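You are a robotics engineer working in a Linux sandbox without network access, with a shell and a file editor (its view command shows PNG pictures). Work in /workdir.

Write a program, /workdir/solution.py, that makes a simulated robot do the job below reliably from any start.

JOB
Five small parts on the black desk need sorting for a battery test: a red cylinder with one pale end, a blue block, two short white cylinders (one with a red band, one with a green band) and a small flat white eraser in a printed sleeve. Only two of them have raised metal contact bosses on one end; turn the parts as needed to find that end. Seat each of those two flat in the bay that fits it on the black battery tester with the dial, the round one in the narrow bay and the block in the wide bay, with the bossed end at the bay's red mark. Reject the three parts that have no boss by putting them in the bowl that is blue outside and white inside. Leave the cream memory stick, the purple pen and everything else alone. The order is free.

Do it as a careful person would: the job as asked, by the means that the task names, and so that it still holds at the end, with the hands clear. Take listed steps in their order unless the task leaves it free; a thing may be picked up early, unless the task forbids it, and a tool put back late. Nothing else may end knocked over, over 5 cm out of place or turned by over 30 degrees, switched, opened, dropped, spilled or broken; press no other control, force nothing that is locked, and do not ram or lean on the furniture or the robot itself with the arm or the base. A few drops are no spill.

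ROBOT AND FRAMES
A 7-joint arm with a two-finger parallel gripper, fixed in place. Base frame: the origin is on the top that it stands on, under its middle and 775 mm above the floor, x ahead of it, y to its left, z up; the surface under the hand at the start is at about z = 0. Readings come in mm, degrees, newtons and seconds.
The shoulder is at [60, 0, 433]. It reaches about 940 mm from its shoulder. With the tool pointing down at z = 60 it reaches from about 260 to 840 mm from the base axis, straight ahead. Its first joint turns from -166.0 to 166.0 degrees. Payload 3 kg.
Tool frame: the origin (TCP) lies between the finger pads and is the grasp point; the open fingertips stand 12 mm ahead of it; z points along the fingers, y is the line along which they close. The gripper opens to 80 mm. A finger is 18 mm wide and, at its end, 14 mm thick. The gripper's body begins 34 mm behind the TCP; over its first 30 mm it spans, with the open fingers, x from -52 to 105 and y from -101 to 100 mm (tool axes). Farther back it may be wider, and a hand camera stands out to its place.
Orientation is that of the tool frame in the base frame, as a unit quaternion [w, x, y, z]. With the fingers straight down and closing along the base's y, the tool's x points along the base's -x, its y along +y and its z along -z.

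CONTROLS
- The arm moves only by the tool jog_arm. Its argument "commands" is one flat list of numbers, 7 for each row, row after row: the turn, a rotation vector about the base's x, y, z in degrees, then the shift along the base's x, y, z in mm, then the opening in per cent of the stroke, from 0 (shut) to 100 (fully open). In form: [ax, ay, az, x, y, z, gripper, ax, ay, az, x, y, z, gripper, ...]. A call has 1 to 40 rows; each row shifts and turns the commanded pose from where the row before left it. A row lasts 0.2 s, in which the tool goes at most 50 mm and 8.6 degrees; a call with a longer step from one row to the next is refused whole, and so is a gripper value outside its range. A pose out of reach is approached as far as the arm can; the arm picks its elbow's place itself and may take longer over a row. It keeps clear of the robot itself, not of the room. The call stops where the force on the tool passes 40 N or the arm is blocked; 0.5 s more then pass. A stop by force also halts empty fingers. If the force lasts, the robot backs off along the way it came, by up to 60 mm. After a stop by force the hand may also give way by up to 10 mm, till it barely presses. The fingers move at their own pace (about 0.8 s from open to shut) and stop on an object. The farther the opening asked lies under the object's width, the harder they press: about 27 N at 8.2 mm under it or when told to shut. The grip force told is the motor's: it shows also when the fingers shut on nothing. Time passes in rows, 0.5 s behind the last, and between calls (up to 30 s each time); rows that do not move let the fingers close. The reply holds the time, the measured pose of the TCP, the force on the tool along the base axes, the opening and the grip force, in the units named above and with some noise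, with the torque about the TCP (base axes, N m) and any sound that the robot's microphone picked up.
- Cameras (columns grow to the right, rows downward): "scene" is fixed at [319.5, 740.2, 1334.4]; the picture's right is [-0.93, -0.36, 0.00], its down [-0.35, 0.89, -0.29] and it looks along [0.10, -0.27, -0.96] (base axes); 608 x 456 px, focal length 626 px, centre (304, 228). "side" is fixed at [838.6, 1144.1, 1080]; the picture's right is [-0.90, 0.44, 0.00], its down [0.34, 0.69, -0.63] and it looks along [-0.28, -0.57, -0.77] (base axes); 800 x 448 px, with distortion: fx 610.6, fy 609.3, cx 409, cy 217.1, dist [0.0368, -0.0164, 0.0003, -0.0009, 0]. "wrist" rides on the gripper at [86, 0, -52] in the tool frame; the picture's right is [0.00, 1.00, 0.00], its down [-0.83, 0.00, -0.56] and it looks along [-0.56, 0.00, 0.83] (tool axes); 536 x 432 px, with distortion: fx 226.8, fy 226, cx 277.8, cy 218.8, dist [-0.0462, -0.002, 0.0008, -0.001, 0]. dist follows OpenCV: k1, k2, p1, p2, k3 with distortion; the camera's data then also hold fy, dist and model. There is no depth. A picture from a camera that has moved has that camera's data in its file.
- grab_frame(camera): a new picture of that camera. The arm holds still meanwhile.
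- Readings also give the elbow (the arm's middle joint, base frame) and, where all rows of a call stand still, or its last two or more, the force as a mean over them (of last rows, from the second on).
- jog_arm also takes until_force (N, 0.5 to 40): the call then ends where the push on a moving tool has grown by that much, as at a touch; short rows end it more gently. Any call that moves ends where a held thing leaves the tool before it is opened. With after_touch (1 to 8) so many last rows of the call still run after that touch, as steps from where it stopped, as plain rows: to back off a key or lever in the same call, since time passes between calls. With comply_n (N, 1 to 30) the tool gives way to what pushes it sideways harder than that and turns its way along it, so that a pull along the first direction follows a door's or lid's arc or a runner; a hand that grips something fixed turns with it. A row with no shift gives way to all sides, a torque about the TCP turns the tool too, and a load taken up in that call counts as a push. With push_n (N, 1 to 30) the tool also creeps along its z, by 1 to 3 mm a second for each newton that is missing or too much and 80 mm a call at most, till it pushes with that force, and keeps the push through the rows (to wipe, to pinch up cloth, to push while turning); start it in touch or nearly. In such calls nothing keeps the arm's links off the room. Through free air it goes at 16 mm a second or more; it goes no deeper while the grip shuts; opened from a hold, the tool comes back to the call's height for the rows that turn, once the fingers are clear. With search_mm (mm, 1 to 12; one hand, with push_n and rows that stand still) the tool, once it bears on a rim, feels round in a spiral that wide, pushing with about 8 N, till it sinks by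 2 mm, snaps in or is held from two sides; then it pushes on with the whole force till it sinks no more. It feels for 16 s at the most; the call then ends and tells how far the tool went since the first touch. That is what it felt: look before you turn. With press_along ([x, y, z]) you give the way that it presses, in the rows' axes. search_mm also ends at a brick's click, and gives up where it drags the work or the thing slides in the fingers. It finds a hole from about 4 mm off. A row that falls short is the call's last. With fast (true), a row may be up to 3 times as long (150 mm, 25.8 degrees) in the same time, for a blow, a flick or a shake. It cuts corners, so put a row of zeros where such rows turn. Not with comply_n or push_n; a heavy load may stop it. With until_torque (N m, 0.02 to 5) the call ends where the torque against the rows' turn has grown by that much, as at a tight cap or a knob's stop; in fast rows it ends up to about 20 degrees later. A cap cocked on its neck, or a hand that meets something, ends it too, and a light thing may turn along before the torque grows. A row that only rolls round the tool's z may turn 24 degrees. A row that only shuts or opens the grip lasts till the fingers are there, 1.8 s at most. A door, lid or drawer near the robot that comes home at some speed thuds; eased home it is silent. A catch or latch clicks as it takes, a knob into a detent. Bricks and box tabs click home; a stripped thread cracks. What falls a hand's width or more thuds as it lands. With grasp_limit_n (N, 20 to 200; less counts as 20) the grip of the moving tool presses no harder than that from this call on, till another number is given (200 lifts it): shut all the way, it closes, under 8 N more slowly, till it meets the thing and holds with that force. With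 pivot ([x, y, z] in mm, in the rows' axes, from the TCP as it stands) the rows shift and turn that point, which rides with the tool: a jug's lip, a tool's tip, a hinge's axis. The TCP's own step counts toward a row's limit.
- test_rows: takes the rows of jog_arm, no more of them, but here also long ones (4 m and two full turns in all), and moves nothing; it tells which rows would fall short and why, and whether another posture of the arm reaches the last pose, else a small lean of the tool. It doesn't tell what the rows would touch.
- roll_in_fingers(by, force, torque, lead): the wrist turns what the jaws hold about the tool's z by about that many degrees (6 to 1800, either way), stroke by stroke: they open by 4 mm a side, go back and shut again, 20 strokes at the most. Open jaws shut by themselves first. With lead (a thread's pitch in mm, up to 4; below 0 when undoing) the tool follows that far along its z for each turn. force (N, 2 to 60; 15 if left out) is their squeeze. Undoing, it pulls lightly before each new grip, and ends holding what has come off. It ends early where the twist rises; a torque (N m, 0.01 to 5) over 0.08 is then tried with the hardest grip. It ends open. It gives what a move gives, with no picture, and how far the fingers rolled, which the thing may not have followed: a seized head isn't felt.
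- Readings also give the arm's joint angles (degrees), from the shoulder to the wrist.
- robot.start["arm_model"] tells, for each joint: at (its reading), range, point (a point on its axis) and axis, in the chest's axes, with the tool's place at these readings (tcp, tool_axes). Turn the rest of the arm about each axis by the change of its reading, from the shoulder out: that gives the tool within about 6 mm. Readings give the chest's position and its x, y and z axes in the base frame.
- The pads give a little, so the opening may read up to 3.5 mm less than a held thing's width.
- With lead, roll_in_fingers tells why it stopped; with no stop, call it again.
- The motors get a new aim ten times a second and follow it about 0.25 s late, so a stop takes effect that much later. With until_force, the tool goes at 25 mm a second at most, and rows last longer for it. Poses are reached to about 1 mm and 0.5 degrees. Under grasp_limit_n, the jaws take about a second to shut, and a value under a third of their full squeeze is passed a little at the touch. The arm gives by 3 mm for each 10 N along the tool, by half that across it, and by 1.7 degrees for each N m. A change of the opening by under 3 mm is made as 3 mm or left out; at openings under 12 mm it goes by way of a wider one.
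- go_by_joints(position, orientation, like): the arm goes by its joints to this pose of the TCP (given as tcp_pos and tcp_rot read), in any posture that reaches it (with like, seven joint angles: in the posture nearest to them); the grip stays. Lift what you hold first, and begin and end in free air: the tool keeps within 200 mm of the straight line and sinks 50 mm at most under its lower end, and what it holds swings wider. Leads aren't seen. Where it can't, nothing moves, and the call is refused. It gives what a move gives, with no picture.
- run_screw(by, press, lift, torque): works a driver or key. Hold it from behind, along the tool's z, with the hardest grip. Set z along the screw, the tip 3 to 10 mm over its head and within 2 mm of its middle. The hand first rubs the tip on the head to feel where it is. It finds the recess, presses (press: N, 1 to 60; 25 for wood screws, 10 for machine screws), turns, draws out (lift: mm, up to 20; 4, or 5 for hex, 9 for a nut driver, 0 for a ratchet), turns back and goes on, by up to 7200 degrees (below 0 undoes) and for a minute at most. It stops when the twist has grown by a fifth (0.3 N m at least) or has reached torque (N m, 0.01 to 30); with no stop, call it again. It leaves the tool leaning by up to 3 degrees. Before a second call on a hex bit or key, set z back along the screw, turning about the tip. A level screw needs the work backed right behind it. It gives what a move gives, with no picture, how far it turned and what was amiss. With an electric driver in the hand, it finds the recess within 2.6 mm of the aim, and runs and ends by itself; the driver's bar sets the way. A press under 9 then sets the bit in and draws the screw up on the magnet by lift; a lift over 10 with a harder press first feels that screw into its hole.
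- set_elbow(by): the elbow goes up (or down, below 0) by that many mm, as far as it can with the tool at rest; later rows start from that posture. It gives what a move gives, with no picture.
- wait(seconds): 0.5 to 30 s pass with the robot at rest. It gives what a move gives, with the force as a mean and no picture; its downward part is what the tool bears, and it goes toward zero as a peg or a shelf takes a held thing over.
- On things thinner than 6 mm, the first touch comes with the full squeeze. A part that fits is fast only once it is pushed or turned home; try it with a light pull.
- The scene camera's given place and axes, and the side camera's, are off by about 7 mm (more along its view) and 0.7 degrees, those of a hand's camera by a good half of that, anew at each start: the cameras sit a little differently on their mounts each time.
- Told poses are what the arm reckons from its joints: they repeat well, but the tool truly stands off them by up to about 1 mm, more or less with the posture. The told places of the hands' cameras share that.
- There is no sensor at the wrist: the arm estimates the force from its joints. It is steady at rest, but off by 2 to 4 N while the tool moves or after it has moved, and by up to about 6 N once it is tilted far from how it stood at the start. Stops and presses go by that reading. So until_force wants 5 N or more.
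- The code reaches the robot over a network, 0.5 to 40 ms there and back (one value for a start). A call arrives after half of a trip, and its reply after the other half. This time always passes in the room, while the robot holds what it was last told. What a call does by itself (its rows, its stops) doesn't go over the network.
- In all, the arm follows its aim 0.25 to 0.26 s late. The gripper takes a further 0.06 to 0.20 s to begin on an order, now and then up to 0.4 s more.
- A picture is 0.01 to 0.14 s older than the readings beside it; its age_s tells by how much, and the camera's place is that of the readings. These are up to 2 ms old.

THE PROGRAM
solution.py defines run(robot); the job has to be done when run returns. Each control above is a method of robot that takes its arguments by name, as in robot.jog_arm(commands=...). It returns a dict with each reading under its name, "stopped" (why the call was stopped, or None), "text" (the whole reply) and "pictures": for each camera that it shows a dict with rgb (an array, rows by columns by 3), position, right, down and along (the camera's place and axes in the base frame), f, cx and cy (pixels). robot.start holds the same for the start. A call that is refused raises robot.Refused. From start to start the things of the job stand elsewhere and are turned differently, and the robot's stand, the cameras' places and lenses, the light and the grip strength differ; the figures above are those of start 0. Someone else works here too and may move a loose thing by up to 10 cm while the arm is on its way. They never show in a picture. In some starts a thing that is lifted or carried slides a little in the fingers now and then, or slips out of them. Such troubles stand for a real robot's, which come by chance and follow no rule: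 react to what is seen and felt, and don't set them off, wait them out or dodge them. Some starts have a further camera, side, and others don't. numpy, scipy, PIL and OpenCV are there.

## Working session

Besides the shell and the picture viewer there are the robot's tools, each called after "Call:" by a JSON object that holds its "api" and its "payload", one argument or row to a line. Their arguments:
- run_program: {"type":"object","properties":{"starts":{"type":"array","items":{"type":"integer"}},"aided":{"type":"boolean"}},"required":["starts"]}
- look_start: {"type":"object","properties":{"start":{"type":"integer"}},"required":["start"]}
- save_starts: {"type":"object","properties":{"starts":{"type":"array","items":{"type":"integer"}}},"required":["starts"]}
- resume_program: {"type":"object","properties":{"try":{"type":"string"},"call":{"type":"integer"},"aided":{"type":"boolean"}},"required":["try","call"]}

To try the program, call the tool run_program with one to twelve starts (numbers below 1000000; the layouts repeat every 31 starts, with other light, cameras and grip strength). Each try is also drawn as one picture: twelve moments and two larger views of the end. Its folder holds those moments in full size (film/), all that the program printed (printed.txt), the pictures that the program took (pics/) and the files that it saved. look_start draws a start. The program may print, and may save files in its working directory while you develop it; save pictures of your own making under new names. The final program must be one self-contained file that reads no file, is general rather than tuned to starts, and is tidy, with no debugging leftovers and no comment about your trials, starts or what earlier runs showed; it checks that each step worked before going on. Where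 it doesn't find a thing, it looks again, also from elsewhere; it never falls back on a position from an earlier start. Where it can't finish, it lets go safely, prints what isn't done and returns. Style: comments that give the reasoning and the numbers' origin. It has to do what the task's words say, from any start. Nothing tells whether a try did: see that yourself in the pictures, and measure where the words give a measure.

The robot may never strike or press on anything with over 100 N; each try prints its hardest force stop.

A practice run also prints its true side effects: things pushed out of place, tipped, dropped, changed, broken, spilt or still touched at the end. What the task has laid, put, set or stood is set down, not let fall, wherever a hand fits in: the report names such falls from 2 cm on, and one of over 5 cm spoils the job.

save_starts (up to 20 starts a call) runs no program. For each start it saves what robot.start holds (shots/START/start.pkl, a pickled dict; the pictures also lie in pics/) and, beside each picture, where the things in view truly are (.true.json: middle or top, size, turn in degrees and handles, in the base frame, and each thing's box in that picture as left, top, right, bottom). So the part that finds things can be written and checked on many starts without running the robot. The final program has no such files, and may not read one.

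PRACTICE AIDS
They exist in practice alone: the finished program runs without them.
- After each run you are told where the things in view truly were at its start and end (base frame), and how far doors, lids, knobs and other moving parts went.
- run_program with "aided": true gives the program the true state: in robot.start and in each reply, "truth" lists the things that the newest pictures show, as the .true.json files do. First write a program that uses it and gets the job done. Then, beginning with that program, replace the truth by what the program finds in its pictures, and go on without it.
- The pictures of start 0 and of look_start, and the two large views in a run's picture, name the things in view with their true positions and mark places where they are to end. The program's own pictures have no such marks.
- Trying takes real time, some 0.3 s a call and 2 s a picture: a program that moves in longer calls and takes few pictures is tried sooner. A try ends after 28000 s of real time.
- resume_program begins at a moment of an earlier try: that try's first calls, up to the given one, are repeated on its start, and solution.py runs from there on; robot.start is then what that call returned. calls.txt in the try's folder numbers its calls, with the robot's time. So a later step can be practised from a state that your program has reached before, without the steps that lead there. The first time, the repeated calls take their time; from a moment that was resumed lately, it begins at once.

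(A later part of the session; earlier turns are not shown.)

View /workdir/dev/o.png

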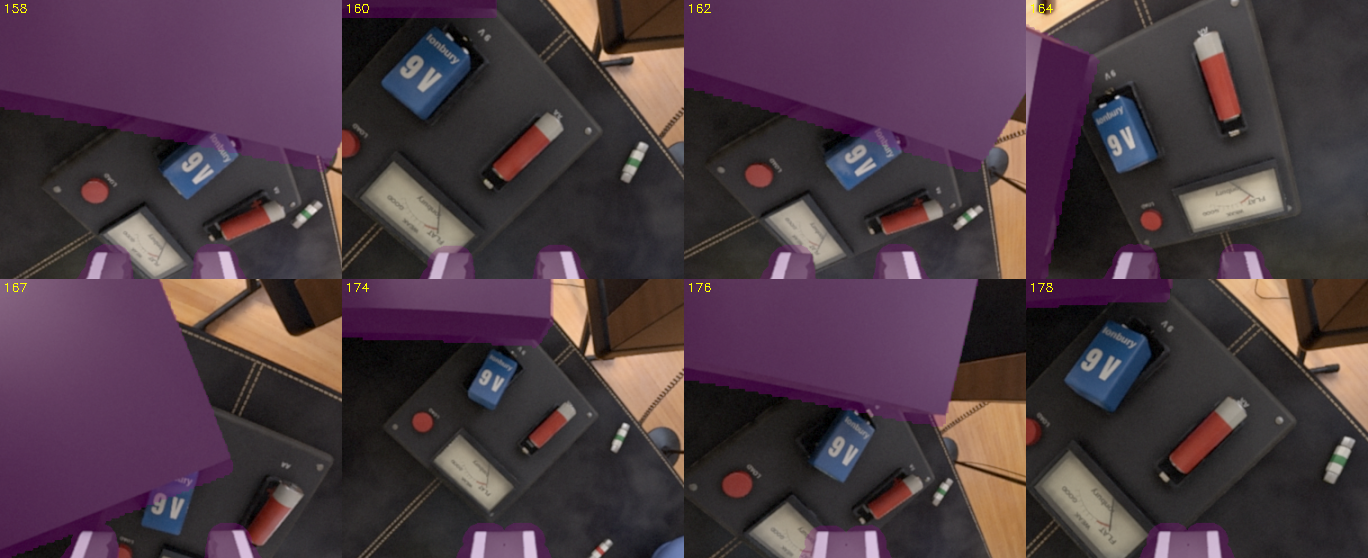

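```bash
cd /workdir; ls; wc -l src/*; cat src/80_job*
```

```text
dev
pics
runs
shots
solution.py
src
start0
    80 src/10_geometry.py
   151 src/20_arm.py
   250 src/30_plan.py
   230 src/35_grasp.py
   132 src/40_camera.py
   113 src/45_motion.py
   117 src/50_room.py
   219 src/55_match.py
   184 src/57_things.py
   353 src/60_desk.py
   254 src/80_job.py
  2083 total
# ======================================================================================
# The job.
# ======================================================================================

TOUCH = 8.0         # N; the force reading wanders by up to 6 N while the tool moves


class Job:
    def __init__(self, robot):
        self.arm = Arm(robot)
        self.desk = Desk(self.arm)
        self.origin = None      # the Choice by which the held part was picked up, and its pose then

    def space_round(self, part):
        """The space for taking a part: the fingers may come up to what it lies on."""
        desk = self.desk
        solids, supports = desk.bowl_solids(6) + desk.other_parts(part), [desk_top(desk.room)]
        (supports if is_on_tester(part.pose) else solids).extend(desk.tester_solids())
        return desk.space(solids, supports)

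    def space_at_bay(self, part):
        desk = self.desk
        return desk.space([desk_top(desk.room)] + desk.bowl_solids(6) + desk.other_parts(part), desk.tester_solids())

    def go(self, choice):
        if choice is None:
            raise Trouble('there is no room for the hand')
        if not self.arm.go(self.desk.free_air(), choice.posture):
            raise Trouble('no clear way was found')

    def drift(self, part):
        """Look at the part from just above it; returns the small motion that corrects its pose."""
        picture = self.desk.picture()
        picture.hide(self.desk.fixtures() + self.desk.bowl_solids(), part.floor)
        found = match(picture, part.shape, part.pose)
        if found and found.tones and found.score > part.sure - 0.15:
            change = inv(part.pose) @ found.pose
            if norm(change[:3, 3]) < 4 and abs(heading(change)) < 8:
                part.unseen = 0
                # The close look from above tells its place along its length better than this slanting one.
                return part.pose @ level(0, change[1, 3], heading(change)) @ inv(part.pose)
        part.unseen += 1
        if part.unseen > 1:     # the close look before has just shown it here again, so this is glare
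            return np.eye(4)
        self.desk.scan(picture)
        part.expect(part.pose, part.sure - 0.2)
        raise Trouble('it is not where it was')

    def pick(self, part, choice, narrowest, widest):
        arm = self.arm
        if choice is not None and choice.opening < arm.width:
            arm.grip(choice.opening)
        self.go(choice)
        if arm.asked != choice.opening:
            arm.grip(choice.opening)
        drift = self.drift(part)
        part.pose, poses = drift @ part.pose, drift @ choice.poses
        if not arm.can_jog(poses[2]):
            arm.shunned.append(choice.posture)
            raise Trouble('the arm does not reach it')
        arm.jog(poses[1], 6, TOUCH)
        if arm.jog(poses[2], 3, TOUCH) > CORD + 1:
            tips = apply(arm.pose, [(x, side * (arm.width / 2 + 7), FINGERTIP) for x in (-5, 5) for side in (-1, 1)])
            part.snags += tips.tolist()
            arm.jog(poses[0])
            raise Trouble('the fingers came down on something')
        arm.shut(narrowest)
        # The pads give, so the reading may be up to 3.5 mm under the width.
        if not narrowest - 4 < arm.width < widest + 1.5:
            arm.grip(choice.opening)
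            arm.jog(poses[0])
            raise Trouble('the fingers did not close on it squarely')
        held = inv(arm.pose) @ part.pose
        held[1, 3] = 0      # the fingers have centred it
        arm.load, self.origin = part.outline(held), (choice._replace(poses=poses), arm.pose @ held)
        part.pose, part.leads, part.snags, part.handled = None, [], [], True
        for other in self.desk.parts:
            if other.done and other.bay is not None:    # what is seated is checked again after further work
                other.done = False
                other.expect(other.pose)
        arm.jog(poses[0], 8)
        arm.check_load()

    def back_off(self, poses):
        for pose in poses[1::-1]:
            self.arm.jog(pose, 6)

    def let_go(self, opening, poses):
        self.arm.grip(opening)
        self.arm.load = None
        self.back_off(poses)

    def reject(self, part):
        arm, desk = self.arm, self.desk
        choice = arm.choose(self.space_round(part), *any_grasp(part), 3000)
        skew = abs(wrap(choice.x[0], 180)) if choice else 0
        self.pick(part, choice, part.size[1], part.size[1] if skew < 25 else norm(part.size[:2]))
        for _ in range(4):
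            space = desk.space([bowl_solid(desk.bowl, hollow=True)] + desk.tester_solids(), [desk_top(desk.room)])
            choice = arm.choose(space, *laying(desk.bowl, arm.width + 10), 600, hurry=3)
            self.go(choice)
            before = desk.picture()
            before.hide(desk.fixtures())
            bowl = find_bowl(before, desk.room, 0.5)        # from so near, less of the rim shows
            if bowl is None or norm(bowl - desk.bowl) > 120:
                desk.seek_bowl([])
            elif norm(bowl - desk.bowl) > 6:
                desk.bowl = bowl
            elif not arm.can_jog(choice.poses[-1]):
                arm.shunned.append(choice.posture)
            else:
                arm.jog(choice.poses[-1], 5, TOUCH)
                self.let_go(choice.opening, choice.poses)
                after = desk.picture()
                after.hide(desk.fixtures())
                if new_in_bowl(before, after, desk.bowl) < 30:
                    raise Trouble('it is not seen in the bowl')
                part.done = True
                return
        raise Trouble('the hand did not get into the bowl')

    def plan_hold(self, part):
        """The hold that suits both the place where the part lies and its bay, with the Choice for taking it."""
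        arm, bay = self.arm, self.desk.tester @ part.bay
        here, there = self.space_round(part), self.space_at_bay(part)
        plans = []
        for flip in (0, 180):
            def family(x):
                pitch, along, depth, skew, lean, roll, tail = x.T
                hold = side_hold(part, flip, pitch, along, depth)
                taking, wide, merit = side_grasp(part, hold, along, skew, lean)
                poses, opening, seat_merit = seating(part, bay, hold, roll, tail)
                merit = merit + worth(here.hand_clearance(taking[:, -1], wide)) + hold_merit(part, pitch, along, depth)
                return poses, opening, merit + seat_merit

            depths = (8.5, 12.5) if part.round else (4, 12)
            bounds = [(-30, 40), (-18, 18), depths, *SKEW_AND_LEAN, *seat_bounds(part)[:2]]
            seat = arm.choose(there, family, bounds, 3000)
            if seat:
                hold = side_hold(part, flip, *seat.x[:3])
                take = arm.choose(here, lambda x: side_grasp(part, hold, seat.x[1], *x.T), SKEW_AND_LEAN, 300)
                if take:
                    plans.append((seat.score + take.score, hold, take))
        return max(plans, key=lambda plan: plan[0], default=(0, None, None))[1:]

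    def seat(self, part):
        arm, desk = self.arm, self.desk
        planned, choice = self.plan_hold(part)
        self.pick(part, choice, part.size[1], part.size[1])
        hold, measured = planned, False
        nudges = [0, -3, 3, -6, 6]      # after each stop on a contact tab the next is tried; a bay's play is 4 mm
        for tries in range(5):
            space = self.space_at_bay(part)
            choice = arm.choose(space, lambda x: seating(part, desk.tester @ part.bay, hold, *x.T),
                                seat_bounds(part), 300, hurry=3)
            self.go(choice)
            picture = desk.picture()
            # A slide is measured to about 1.3 mm, so a small one is mostly the measure's own error.
            slide = find_slide(picture, part, planned)
            slide = (slide if abs(slide) > 2.5 else slide / 3) + nudges[0] * np.copysign(1, slide)
            hold = shift(-slide) @ planned
            if not desk.check_tester(picture, [part.solid(arm.pose @ inv(hold))]) and not measured:
                desk.follow_tester()
                measured = True
                continue
            poses = seating(part, desk.tester @ part.bay, hold, *choice.x[:, None])[0][0]
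            posture, reached = solve_postures(poses[-1], [arm.q])
            if not reached[0] or space.clearance(posture, choice.opening)[0] < LEAST_GAP:
                continue
            if not arm.can_jog(poses[-1]):
                arm.shunned.append(choice.posture)
                continue
            arm.jog(poses[1], 4, TOUCH)
            missing = arm.jog(poses[-1], 2, TOUCH)
            # A bay's wall stops the part 3 mm short, but so does a tilt of 7 degrees in the fingers.
            # Each further try therefore allows more, though never the 7 mm of a contact tab.
            if missing < 2 + 0.7 * tries and arm.width > 2.5:
                self.let_go(choice.opening, poses)
                part.floor = BAY_WALL
                part.expect(desk.tester @ part.bay @ shift(z=part.size[2] / 2))
                return
            if missing > 5:
                nudges.pop(0)
            self.back_off(poses)
            arm.check_load()
        raise Trouble('it did not go into its bay')

    def lay_flat(self, part):
        choice = self.arm.choose(self.space_round(part), *toppling(part), 300)
        self.pick(part, choice, part.size[0], part.size[0])
        choice, pose = self.origin
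        self.arm.jog(choice.poses[3], 6, TOUCH)
        self.arm.jog(choice.poses[5], 3, TOUCH)
        self.let_go(choice.opening, choice.poses[3:])
        part.shape = part.shapes[0]
        part.expect(pose)

    def put_back(self, part):
        """Set the held part down where it came from, or else right below."""
        arm = self.arm
        choice, pose = self.origin
        try:
            poses = choice.poses if arm.go(self.desk.free_air(), choice.posture) else None
        except Trouble:     # it slipped out on the way
            return
        if poses is None:
            poses = np.array([arm.pose, arm.pose, shift(z=FINGERTIP - arm.pose[2, 3]) @ arm.pose])
        arm.jog(poses[1], 6, TOUCH)
        arm.jog(poses[2], 4, TOUCH)
        part.expect(arm.pose @ inv(choice.poses[2]) @ pose)
        self.let_go(choice.opening, poses)

    def attempt(self, part):
        """One try at a part. A seated part counts as done only once it is measured to be."""
        desk = self.desk
        try:
            desk.locate(part)
            if part.bay is None:
                self.reject(part)
            elif part.shape is not part.shapes[0]:
                self.lay_flat(part)
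            elif desk.is_seated(part):
                part.done = True
            else:
                self.seat(part)
                desk.locate(part)
                part.done = desk.is_seated(part)
        except (Trouble, self.arm.robot.Refused) as trouble:
            print(f'Trouble with {part.name}: {trouble}.')
            if self.arm.load is not None:
                self.put_back(part)
            if part.pose is None and part.handled:      # the search begins where it left the hand
                part.pose, part.floor = level(*self.arm.pose[:2, 3], 0, part.size[2] / 2), 0.0

    def sort(self):
        """A part that resists three tries waits for the next round, when its neighbours are gone."""
        for _ in range(3):
            for part in self.desk.parts:
                for _ in range(3):
                    if not part.done and part.missed < 2:
                        self.attempt(part)


def run(robot):
    job = Job(robot)
    try:
        job.desk.get_bearings()
        job.sort()
        job.desk.overview()     # this takes the hand well clear
    except (Trouble, robot.Refused) as trouble:
        print(f'Giving up: {trouble}.')
    for part in job.desk.parts:
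        if not part.done:
            print(f'Not done: {part.name} is not known to be in', 'the bowl.' if part.bay is None else 'its bay.')
```

```bash
cd /workdir; cat src/35_grasp*; cat dev/injs.py; cat dev/h.py; cat dev/ed.py; cat dev/sm.sh
```

```text
# ======================================================================================
# The parts, the tester and the bowl, and the ways to hold a part and to put it down.
# ======================================================================================

class Part:
    """One of the five parts. Its pose has x along its length, towards the bosses if any."""

    def __init__(self, name, shapes, is_round, sure, bay=None):
        self.name, self.round, self.bay = name, is_round, bay
        self.shapes = shapes    # how it looks lying flat, and on its edge if it can land so
        self.shape = shapes[0]
        self.sure = sure        # the score of a close match that proves it
        self.pose = None        # where it was last known to be
        self.leads = []         # matches in the pictures so far that may be this part
        self.floor = 0.0        # the height that the fingertips have to stay above beside it
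        self.clutter = []       # points on the things round it, which the fingers should miss
        self.snags = []         # the same, where the fingers came down on something unseen
        self.unseen = 0         # how often in a row it did not show from the pose before the grasp
        self.missed = 0         # how many searches of the whole desk did not find it
        self.handled = self.done = False

    @property
    def size(self):
        return self.shape.size

    @property
    def ends(self):
        return np.array([(-0.5, 0, 0), (0.5, 0, 0)]) * self.size

    def expect(self, pose, score=2.0):
        """Add a lead that comes from no picture, but from where the part should be."""
        self.pose = pose
        self.leads.append(Match(self.shape, pose, score, 0.0, True, 1.0, 1.0))

    def outline(self, T):
        """Spheres that stand for the part at pose T: (centres, radius)."""
        radius = self.size.min() / 2
        reach = self.size / 2 - radius
        spots = np.array([(x, y, z) for x in (-1, -0.5, 0, 0.5, 1) for y, z in ((-1, -1), (1, 1))]) * reach
        return apply(T, spots), radius + (0 if self.round else 1.5)

    def solid(self, T=None):
        length, width, height = self.size / 2
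        T = self.pose if T is None else T
        return solid(level(*T[:2, 3], heading(T), T[2, 3]), (-length, length), (-width, width), (-height, height))


# The tester's frame: origin under its middle, x to the right, y towards the dial. The red
# marks are at the bays' -y ends. All measures are from close pictures of it.
NARROW_BAY, WIDE_BAY = level(-40, -26, -90, 39), level(32, -26, -90, 39)     # floors; x points at the mark
TESTER_TOP, BAY_WALL = 34.0, 42.0
BOWL_RADIUS, BOWL_HEIGHT = 75.0, 68.0
CORD = 4.0          # the white cord's thickness
TIP_GAP = 1.3       # the tool stands up to 1 mm off its told pose, so the fingertips stop this short


def tester_solids(T):
    """The case, the dial and button, and the two bays up to their contact tabs."""
    return [solid(T, (-75, 75), (-85, 85), (0, TESTER_TOP + 1)), solid(T, (-68, 60), (32, 82), (0, 43)),
            solid(T @ NARROW_BAY, (-30, 30), (-12, 12), (-7, 7)), solid(T @ WIDE_BAY, (-30, 30), (-19, 19), (-7, 7))]


def is_on_tester(pose):
    return pose is not None and TESTER_TOP < pose[2, 3] < 2 * BAY_WALL


def bowl_solid(centre, margin=0.0, hollow=False):
    return solid(shift(*centre), (0, 0), (0, 0), (0, BOWL_HEIGHT + margin), BOWL_RADIUS + margin, hollow)


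def tip_height(tools, opening):
    """The height of the fingers' lowest corner; a finger ends 18 mm wide and 14 mm thick."""
    up = tools[..., 2, :]
    return up[..., 3] + FINGERTIP * up[..., 2] - 9 * np.abs(up[..., 0]) - (opening / 2 + 14) * np.abs(up[..., 1])


def span(part, skew):
    """How wide the part is between the pads when they are turned by `skew` from its sides."""
    length, width, _ = part.size
    s, c = np.abs(sin(skew)), np.abs(cos(skew))
    return np.minimum((24 * s + width) / np.maximum(c, 1e-3), length * s + width * c)


def approach(part, grasp):
    """The grasp with the poses before it, the first with the fingertips 32 mm higher, which
    is above anything that lies flat. Backing off along the fingers also works under an
    overhang; on the tester the way is straight up, because of the bays' contact tabs."""
    back = 32 / np.maximum(-grasp[:, 2, 2], 0.6)
    return np.stack([shift(z=32 * share) @ grasp if part.floor else grasp @ shift(z=-back * share)
                     for share in (1, 0.5, 0)], 1)


def clutter_merit(part, grasp, opening):
    """A cost for fingers that come within 2.5 mm of clutter, on their way down or as they close.
    It is small where a finger merely comes to rest on the cord, which is thinner than any part."""
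    points = np.array(part.clutter + part.snags)
    if not len(points):
        return 0.0
    x, y, z = np.moveaxis(apply(inv(grasp), points), -1, 0)
    beside, outside = np.maximum(np.abs(x) - 9, z - FINGERTIP), np.abs(y) - opening[:, None] / 2
    to_finger = np.maximum(beside, outside - 14 - (FINGERTIP - z) / 4)       # it thickens upward
    gap = np.where(points[:, 2] <= CORD, np.maximum(beside, outside), to_finger)
    return -8 * np.maximum(2.5 - gap.min(1), 0) - 4 * np.clip(2.5 - to_finger.min(1), 0, 3)


def sweep_merit(part, ways):
    """A cost for each mm that the part, swept along these ways, would push a thick neighbour."""
    points = np.reshape([point for point in part.clutter if CORD < point[2] < 10], (-1, 3))
    if not len(points):
        return 0.0
    passed = points - np.linspace(0.1, 1, 10)[:, None, None, None] * ways[:, None]
    inside = (np.abs(apply(inv(part.pose), passed)[..., :2]) < part.size[:2] / 2).all(-1)
    return -1.5 * norm(ways, axis=1) * inside.any(2).mean(0)


def any_grasp(part):
    """(family, bounds) of the ways to lift a part whose turn does not matter: by its sides,
    by its ends, or in between, where it either swings into line or is held by its corners.
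    Where the hand has no room over the part, it stands aside by `rake` with the fingers wider
    open, and one of them sweeps the part to the middle as they close."""
    length = part.size[0]

    def family(x):
        yaw, pitch, roll, offset, spare, rake = x.T
        skew = np.abs(wrap(yaw, 180))
        along = offset * (length / 2 - 7) * np.clip(1 - skew / 50, 0, 1)
        across = offset * 3 * np.clip(skew / 20 - 3, 0, 1)
        opening = np.minimum(span(part, skew) + 2 * spare, 80)
        rake = rake * np.abs(rake) * (80 - opening) / 2
        opening = opening + 2 * np.abs(rake)
        tool = hand_down(yaw, pitch, roll) @ shift(0, rake, -FINGERTIP)
        contact = 8 * sin(pitch)        # a leaning pad meets the part with its lower corner
        grasp = part.pose @ shift(along + contact * cos(yaw), across + contact * sin(yaw)) @ tool
        grasp = shift(z=part.floor + TIP_GAP - tip_height(grasp, opening)) @ grasp
        awkward = np.minimum(0.004 * skew ** 2, 2 + 0.03 * (90 - skew) ** 2)
        # A roll lifts one pad, and both should reach to 3 mm above the desk to hold a part of 7.
        higher_pad = TIP_GAP + (opening + 14 - spare) * np.abs(grasp[:, 2, 1])
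        # A part that is pushed beside its middle, or at a corner, turns away from the finger.
        sweeping = np.abs(rake) * (0.4 + 0.02 * along ** 2 + 0.1 * across ** 2 + 0.2 * awkward + part.round)
        cost = (np.minimum(awkward, 25 if part.round else 12) + 0.003 * pitch ** 2 + 0.05 * roll ** 2
                + 4 * np.maximum(higher_pad - 3, 0) ** 2 + 0.03 * along ** 2 + 0.4 * across ** 2
                + 0.8 * (7 - spare) ** 2 + sweeping)
        merit = clutter_merit(part, grasp, opening) + sweep_merit(part, rake[:, None] * grasp[:, :3, 1]) - cost
        return approach(part, grasp), opening, merit

    return family, [(-180, 180), (-40, 55), (-6, 6), (-1, 1), (3.5, 7), (-1, 1)]


def side_hold(part, flip, pitch, along, depth):
    """The tool in the part's frame when the pads lie on its sides and reach `depth` under its top."""
    rise = part.size[2] / 2 - depth + 9 * np.abs(sin(pitch))
    return shift(along + 5 * sin(pitch) * cos(flip), 0, rise) @ hand_down(flip, pitch) @ shift(z=-FINGERTIP)


def hold_merit(part, pitch, along, depth):
    """A cylinder needs the pads past its axis; the block is safe with 8 mm of its height. At
    a negative pitch the camera sees the held part end on, and can't tell whether it slid."""
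    short = np.maximum(11 - depth, 0) * 2 if part.round else np.maximum(8 - depth, 0)
    return -0.003 * pitch ** 2 - 0.02 * np.maximum(5 - pitch, 0) ** 2 - 0.02 * along ** 2 - 0.6 * short ** 2


def side_grasp(part, hold, along, skew, roll):
    """(poses, opening, merit) for getting that hold where the part lies. The hand may come
    skew to it, as the closing pads swing it into line while both their edges meet its sides."""
    length, width, _ = part.size
    roll = roll * part.round
    opening = span(part, skew) + 11
    grasp = part.pose @ shift(along) @ turn('z', skew) @ turn('x', roll) @ shift(-along) @ hold
    too_low = np.maximum(part.floor + TIP_GAP - tip_height(grasp, opening), 0)
    overhang = np.maximum(11 + width / 2 * np.abs(sin(skew)) - (length / 2 - np.abs(along)) * cos(skew), 0)
    merit = -0.004 * skew ** 2 - 0.03 * roll ** 2 - 30 * too_low - overhang * np.minimum(np.abs(skew) / 5, 4)
    return approach(part, shift(z=too_low) @ grasp), opening, merit + clutter_merit(part, grasp, opening)


def toppling(part):
    """(family, bounds) for laying the block flat from its edge. It is taken by its ends and
    turned 60 degrees about a lower edge, well past the 33 from which it tips by itself. The
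    poses are three for taking it and three for letting go."""
    length, width, height = part.size

    def family(x):
        side, pitch = np.sign(x[:, 0]), x[:, 1]
        grasp = part.pose @ shift(z=4) @ hand_down(90 * side, pitch)
        edge = part.pose @ shift(0, -side * width / 2, -height / 2)
        turned = edge @ turn('x', 60 * side) @ inv(edge) @ grasp
        opening = np.full(len(x), length + 12)
        turned = shift(z=np.maximum(part.floor + TIP_GAP - tip_height(turned, opening), 0)) @ turned
        poses = np.concatenate([approach(part, grasp), approach(part, turned)], 1)
        return poses, opening, clutter_merit(part, grasp, opening) + clutter_merit(part, turned, opening)

    return family, [(-1, 1), (-25, -5)]


SKEW_AND_LEAN = [(-50, 50), (-12, 12)]


def seat_bounds(part):
    return [(-30, 30) if part.round else (-12, 12), (-12, 12), (-20, 20), (-20, 20)]


def seating(part, bay, hold, roll, tail, dx=0.0, dy=0.0):
    """(poses, opening, merit) for letting go of the part in its bay. Where the hand has no
    room, the part is let go with one lower edge in place and the other a few mm up. It comes
    from (dx, dy) aside to just above the contact tabs, as the robot's stand may overhang."""
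    length, width, height = part.size / 2
    roll, tail = np.broadcast_arrays(roll, tail)
    edge = shift(np.sign(tail) * length, 0 if part.round else -np.sign(roll) * width, 0)
    if part.round:
        rest = edge @ turn('y', tail) @ inv(edge) @ shift(z=height) @ turn('x', roll)
    else:
        rest = edge @ turn('y', tail) @ turn('x', roll) @ inv(edge) @ shift(z=height)
    rest[:, :2, 3] /= 2       # as it settles, its middle goes only part of the way back over that edge
    opening = np.full(roll.shape, part.size[1] + 6)
    tool = bay @ rest @ hold
    lift = np.maximum(BAY_WALL + TIP_GAP - tip_height(tool, opening), 0.5)
    fall = rest[:, 2, 3] - height + lift
    poses = np.stack([shift(dx, dy, lift + 22) @ tool, shift(z=lift + 9) @ tool, shift(z=lift) @ tool], 1)
    return poses, opening, -1.6 * fall - 0.25 * fall ** 2 - 0.012 * roll ** 2 - 0.01 * (dx ** 2 + dy ** 2)


def laying(bowl, opening):
    """(family, bounds) of the ways to let go in the bowl. The gripper's body is wider than the
    bowl, so the fingertips get down to 46 mm under the rim at best, 15 mm over the floor."""
    def family(x):
        yaw, pitch, roll, dx, dy, up = x.T
        tool = shift(*bowl) @ shift(dx, dy, BOWL_HEIGHT - 43 + up) @ hand_down(yaw, pitch, roll) @ shift(z=-FINGERTIP)
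        merit = -2 * up - 0.01 * (dx ** 2 + dy ** 2) - 0.003 * pitch ** 2
        return np.stack([shift(z=rise) @ tool for rise in (60, 30, 0)], 1), np.full(len(x), opening), merit

    return family, [(-180, 180), (-40, 40), (-15, 15), (-25, 25), (-25, 25), (0, 25)]
_js=Job.sort
def js(s):
    for p in s.desk.parts: p.done=p.bay is None
    _js(s)
Job.sort=js
_fs=find_slide
def find_slide(pic,p,h):
    return _fs(pic,p,h)+(5 if p.round==(DEV['D'][0,3]>250) else -5)

# ---- DEV harness
import pickle,time,builtins,traceback
np.set_printoptions(suppress=True,linewidth=200,precision=1)
DEV=dict(truth=[],log=[],n=0,clock=0,job=None,calls=0,moves=[],at={})
def N(*a):
    with open('notes.txt','a') as f: builtins.print('[%d|%.0fs]'%(DEV['calls'],DEV['clock']),*a,file=f)
def print(*a): N("PRINT",*a)
TN={'the cylinder with the red band':'cartridge fuse','the cylinder with the green band':'cartridge fuse','the eraser':'eraser','the red cylinder':'aa cell','the blue block':'nine volt battery'}
def tpose(part,near):
    c=[t for t in DEV['truth'] if t['name']==TN[part.name]]
    if not c: return None,None
    t=min(c,key=lambda t:norm(t['centre']-near[:3,3])); return level(*t['centre'][:2],t['yaw']-(0 if part.name=='the eraser' else 90),t['centre'][2]),t
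def err(part,X):
    T,t=tpose(part,X)
    if T is None: return 'notruth'
    E=inv(T)@X; return 'err %s %.0fdeg tilt %s'%(E[:3,3],wrap(heading(E),180 if part.shape.symmetric else 360),t['tilt'])
def ttester():
    a=[t for t in DEV['truth'] if t['name']=='tester cell bay']; b=[t for t in DEV['truth'] if t['name']=='tester nine volt bay']
    if not(a and b): return None
    D=turn('z',a[0]['yaw']); o=(np.array(a[0]['top'])+np.array(b[0]['top']))/2-apply(D,[-4,-26,0]); D[:2,3]=o[:2]; return D
def perr(A,B): return 'none' if A is None or B is None else '%s %.1fdeg'%((inv(A)@B)[:2,3],heading(inv(A)@B))
class Spy:
    def __init__(s,r): s.r=r; s.start=r.start; s.Refused=r.Refused; DEV['truth']=r.start.get('truth',[])
    def __getattr__(s,k):
        def f(**kw):
            DEV['calls']+=1; j=DEV['job']; q0=j.arm.q; t0=DEV['clock']
            try: o=getattr(s.r,k)(**kw)
            except s.r.Refused as e: N('REFUSED',k,str(e)[:30],q0,np.array(kw.get('like',0)),j.arm.width,Space(STAND,j.arm.width).clearance(between(q0,np.array(kw.get('like',q0)))).min()); DEV['calls']-=1; DEV['moves'].append(dict(k='refused',q0=q0,q=np.array(kw.get('like',q0)),w=j.arm.width,load=j.arm.load)); raise
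            DEV['clock']=o.get('clock',DEV['clock'])
            if 'joint angles' in o: DEV['moves'].append(dict(k=k,call=DEV['calls'],q0=q0,q=np.array(o['joint angles']),dt=DEV['clock']-t0,w=o['width'],load=j.arm.load,truth=o.get('truth'),like=kw.get('like')))
            for t in o.get('truth',[]):
                if t['name'] in ('cereal bowl','battery tester','pen','memory stick','pocket camera','headphones'):
                    old=DEV['at'].setdefault(t['name'],t)
                    if norm(np.subtract(old['centre'],t['centre']))>1.8 or abs(wrap(old['yaw']-t['yaw']))>1.5: N('SHIFTED',t['name'],old['centre'],t['centre'],old['yaw'],t['yaw']); DEV['at'][t['name']]=t
            if o.get('stopped'): N('STOPPED',k,o['stopped'][:40],o.get('wrist_force'),o.get('tcp_pos'))
            if k=='grab_frame':
                DEV['truth']=o.get('truth',[]); DEV['n']+=1; j=DEV['job']; d=j.desk
                DEV['log'].append(dict(n=DEV['n'],call=DEV['calls'],cam=kw['camera'],data={a:b for a,b in o['pictures'][kw['camera']].items() if a!='rgb'},png=cv2.imencode('.png',np.asarray(o['pictures'][kw['camera']]['rgb']))[1],truth=DEV['truth'],q=j.arm.q,tool=j.arm.pose,width=j.arm.width,mount=d.mount,tester=d.tester,room=d.room,bowl=d.bowl,stack=[f.name for f in traceback.extract_stack() if f.name not in('f','g')][-7:],part=DEV.get('part')))
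            return o
        return f
def trace(owner,name,show):
    old=getattr(owner,name) if owner else globals()[name]
    def g(*a,**k):
        r=old(*a,**k); s=show(r,*a,**k)
        if s is not None: N(name,s)
        return r
    setattr(owner,name,g) if owner else globals().__setitem__(name,g)
_ji=Job.__init__
def ji(s,r): DEV['job']=s; DEV['D']=ttester(); _ji(s,r); N('room0',perr(DEV['D'],s.desk.room))
Job.__init__=ji
_ja=Job.attempt
def ja(s,p): DEV['part']=p.name; N('=====',p.name); return _ja(s,p)
Job.attempt=ja
trace(Desk,'get_bearings',lambda r,d:'room %s doubt %s tester %s leads %s'%(perr(DEV['D'],d.room),d.doubt,perr(DEV['D'],d.tester),[len(p.leads) for p in d.parts]))
trace(Desk,'fit_notes',lambda r,d,*a:'#%d doubt %s end %s'%(DEV['n'],d.doubt,perr(DEV['D']@shift(0,250),d.room@shift(0,250))))
trace(Desk,'seek_bowl',lambda r,d,p:'#%d %s'%(DEV['n'],apply(inv(d.room),d.bowl)))
trace(Desk,'seek_tester',lambda r,d,p:'#%d %s'%(DEV['n'],perr(d.room,d.tester)))
trace(None,'fit_marks',lambda r,m,*a:'#%d %d/%d %s'%(DEV['n'],r[2],len(m),perr(ttester(),r[0])))
trace(Desk,'view',lambda r,d,sp,*a,**k:None if r else 'FAILED %s %s'%(apply(inv(d.room),sp.mean(0)),k))
trace(Desk,'scan',lambda r,d,p:'#%d '%DEV['n']+' '.join('%s:%.2f@%d,%d,%d'%(q.name.split()[-2 if 'band' in q.name else -1],m.score,*apply(inv(d.room),m.pose[:3,3])) for q,m in r))
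trace(Desk,'measure_on_level',lambda r,d,p,*a:'%s %s clutter %d'%(r,err(p,p.pose) if r else '',len(p.clutter)))
trace(Desk,'measure_on_tester',lambda r,d,p,*a:'%s %s'%(r,err(p,p.pose)))
def _seated(r,d,p):
    if p.pose[2,3]<30: return None
    T,t=tpose(p,p.pose); D=ttester()
    return '%s ends %s true %s'%(r,(apply(inv(d.tester@p.bay)@p.pose,np.array([(-.5,0,0),(.5,0,0)])*p.size)-np.array([(-.5,0,.5),(.5,0,.5)])*p.size).ravel(),None if T is None or D is None else ((inv(D@p.bay)@T)[:3,3],round(heading(inv(D@p.bay)@T)),t['tilt'],t['foot_top_z']))
trace(Desk,'is_seated',_seated)
trace(Job,'drift',lambda r,j,p:'#%d moved %.1f unseen %d %s'%(DEV['n'],norm((r@p.pose-p.pose)[:3,3]),p.unseen,err(p,r@p.pose)))
trace(Job,'pick',lambda r,j,p,c,*w:'x %s gap %.0f width %.1f'%(c.x,c.gap,j.arm.width))
trace(Job,'go',lambda r,j,c:None if j.arm.load is None else 'x %s gap %.0f'%(c.x,c.gap))
trace(None,'find_slide',lambda r,pic,p,h:'#%d %s -> %s'%(DEV['n'],r and round(r,1),err(p,pic.tool@inv(h)@shift(r if abs(r)>2.5 else r/3))))
trace(None,'new_in_bowl',lambda r,*a:'#%d %d'%(DEV['n'],r))
trace(Arm,'jog',lambda r,a,*x:None if r<1.2 else 'missing %.1f'%r)
trace(Arm,'go',lambda r,*a:None if r else 'FAILED')
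trace(None,'way_out',lambda r,sp,*a:None if len(r)==1 else sp.clearance(r))
_run=run
def run(robot):
    t=time.process_time()
    try: _run(Spy(robot))
    except Exception: N(traceback.format_exc()[-900:]); builtins.print('CRASH')
    finally:
        N('END cpu %.0f'%(time.process_time()-t)); pickle.dump(dict(log=DEV['log'],moves=DEV['moves'],start=dict(robot.start)),open('log.pkl','wb'))
import glob
def sub(n,a,b):
    f=glob.glob(f'/workdir/src/{n}_*.py')[0] if isinstance(n,int) else n
    s=open(f).read(); assert s.count(a)==1,(f,a,s.count(a)); open(f,'w').write(s.replace(a,b))
def cut(n,a,b,new):
    f=glob.glob(f'/workdir/src/{n}_*.py')[0] if isinstance(n,int) else n
    s=open(f).read(); assert s.count(a)==1,(f,a,s.count(a)); i=s.index(a); j=len(s) if b is None else s.index(b,i+1); open(f,'w').write(s[:i]+new+s[j:])
#!/bin/bash
# short digest of the notes of a run
for d in /workdir/runs/$1_start*; do echo "## $(basename $d) $(grep -c REFUSED $d/notes.txt) refused"; grep -E "${2:-PRINT|SHIFTED|STOPPED|FAILED|Trace|Error|END|False}" $d/notes.txt | cut -c1-${3:-150} | sed 's/the cylinder with the //; s/array//; s/stopped in row//; s/: the force on the tool//; s/PRINT Trouble with//'; done
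```

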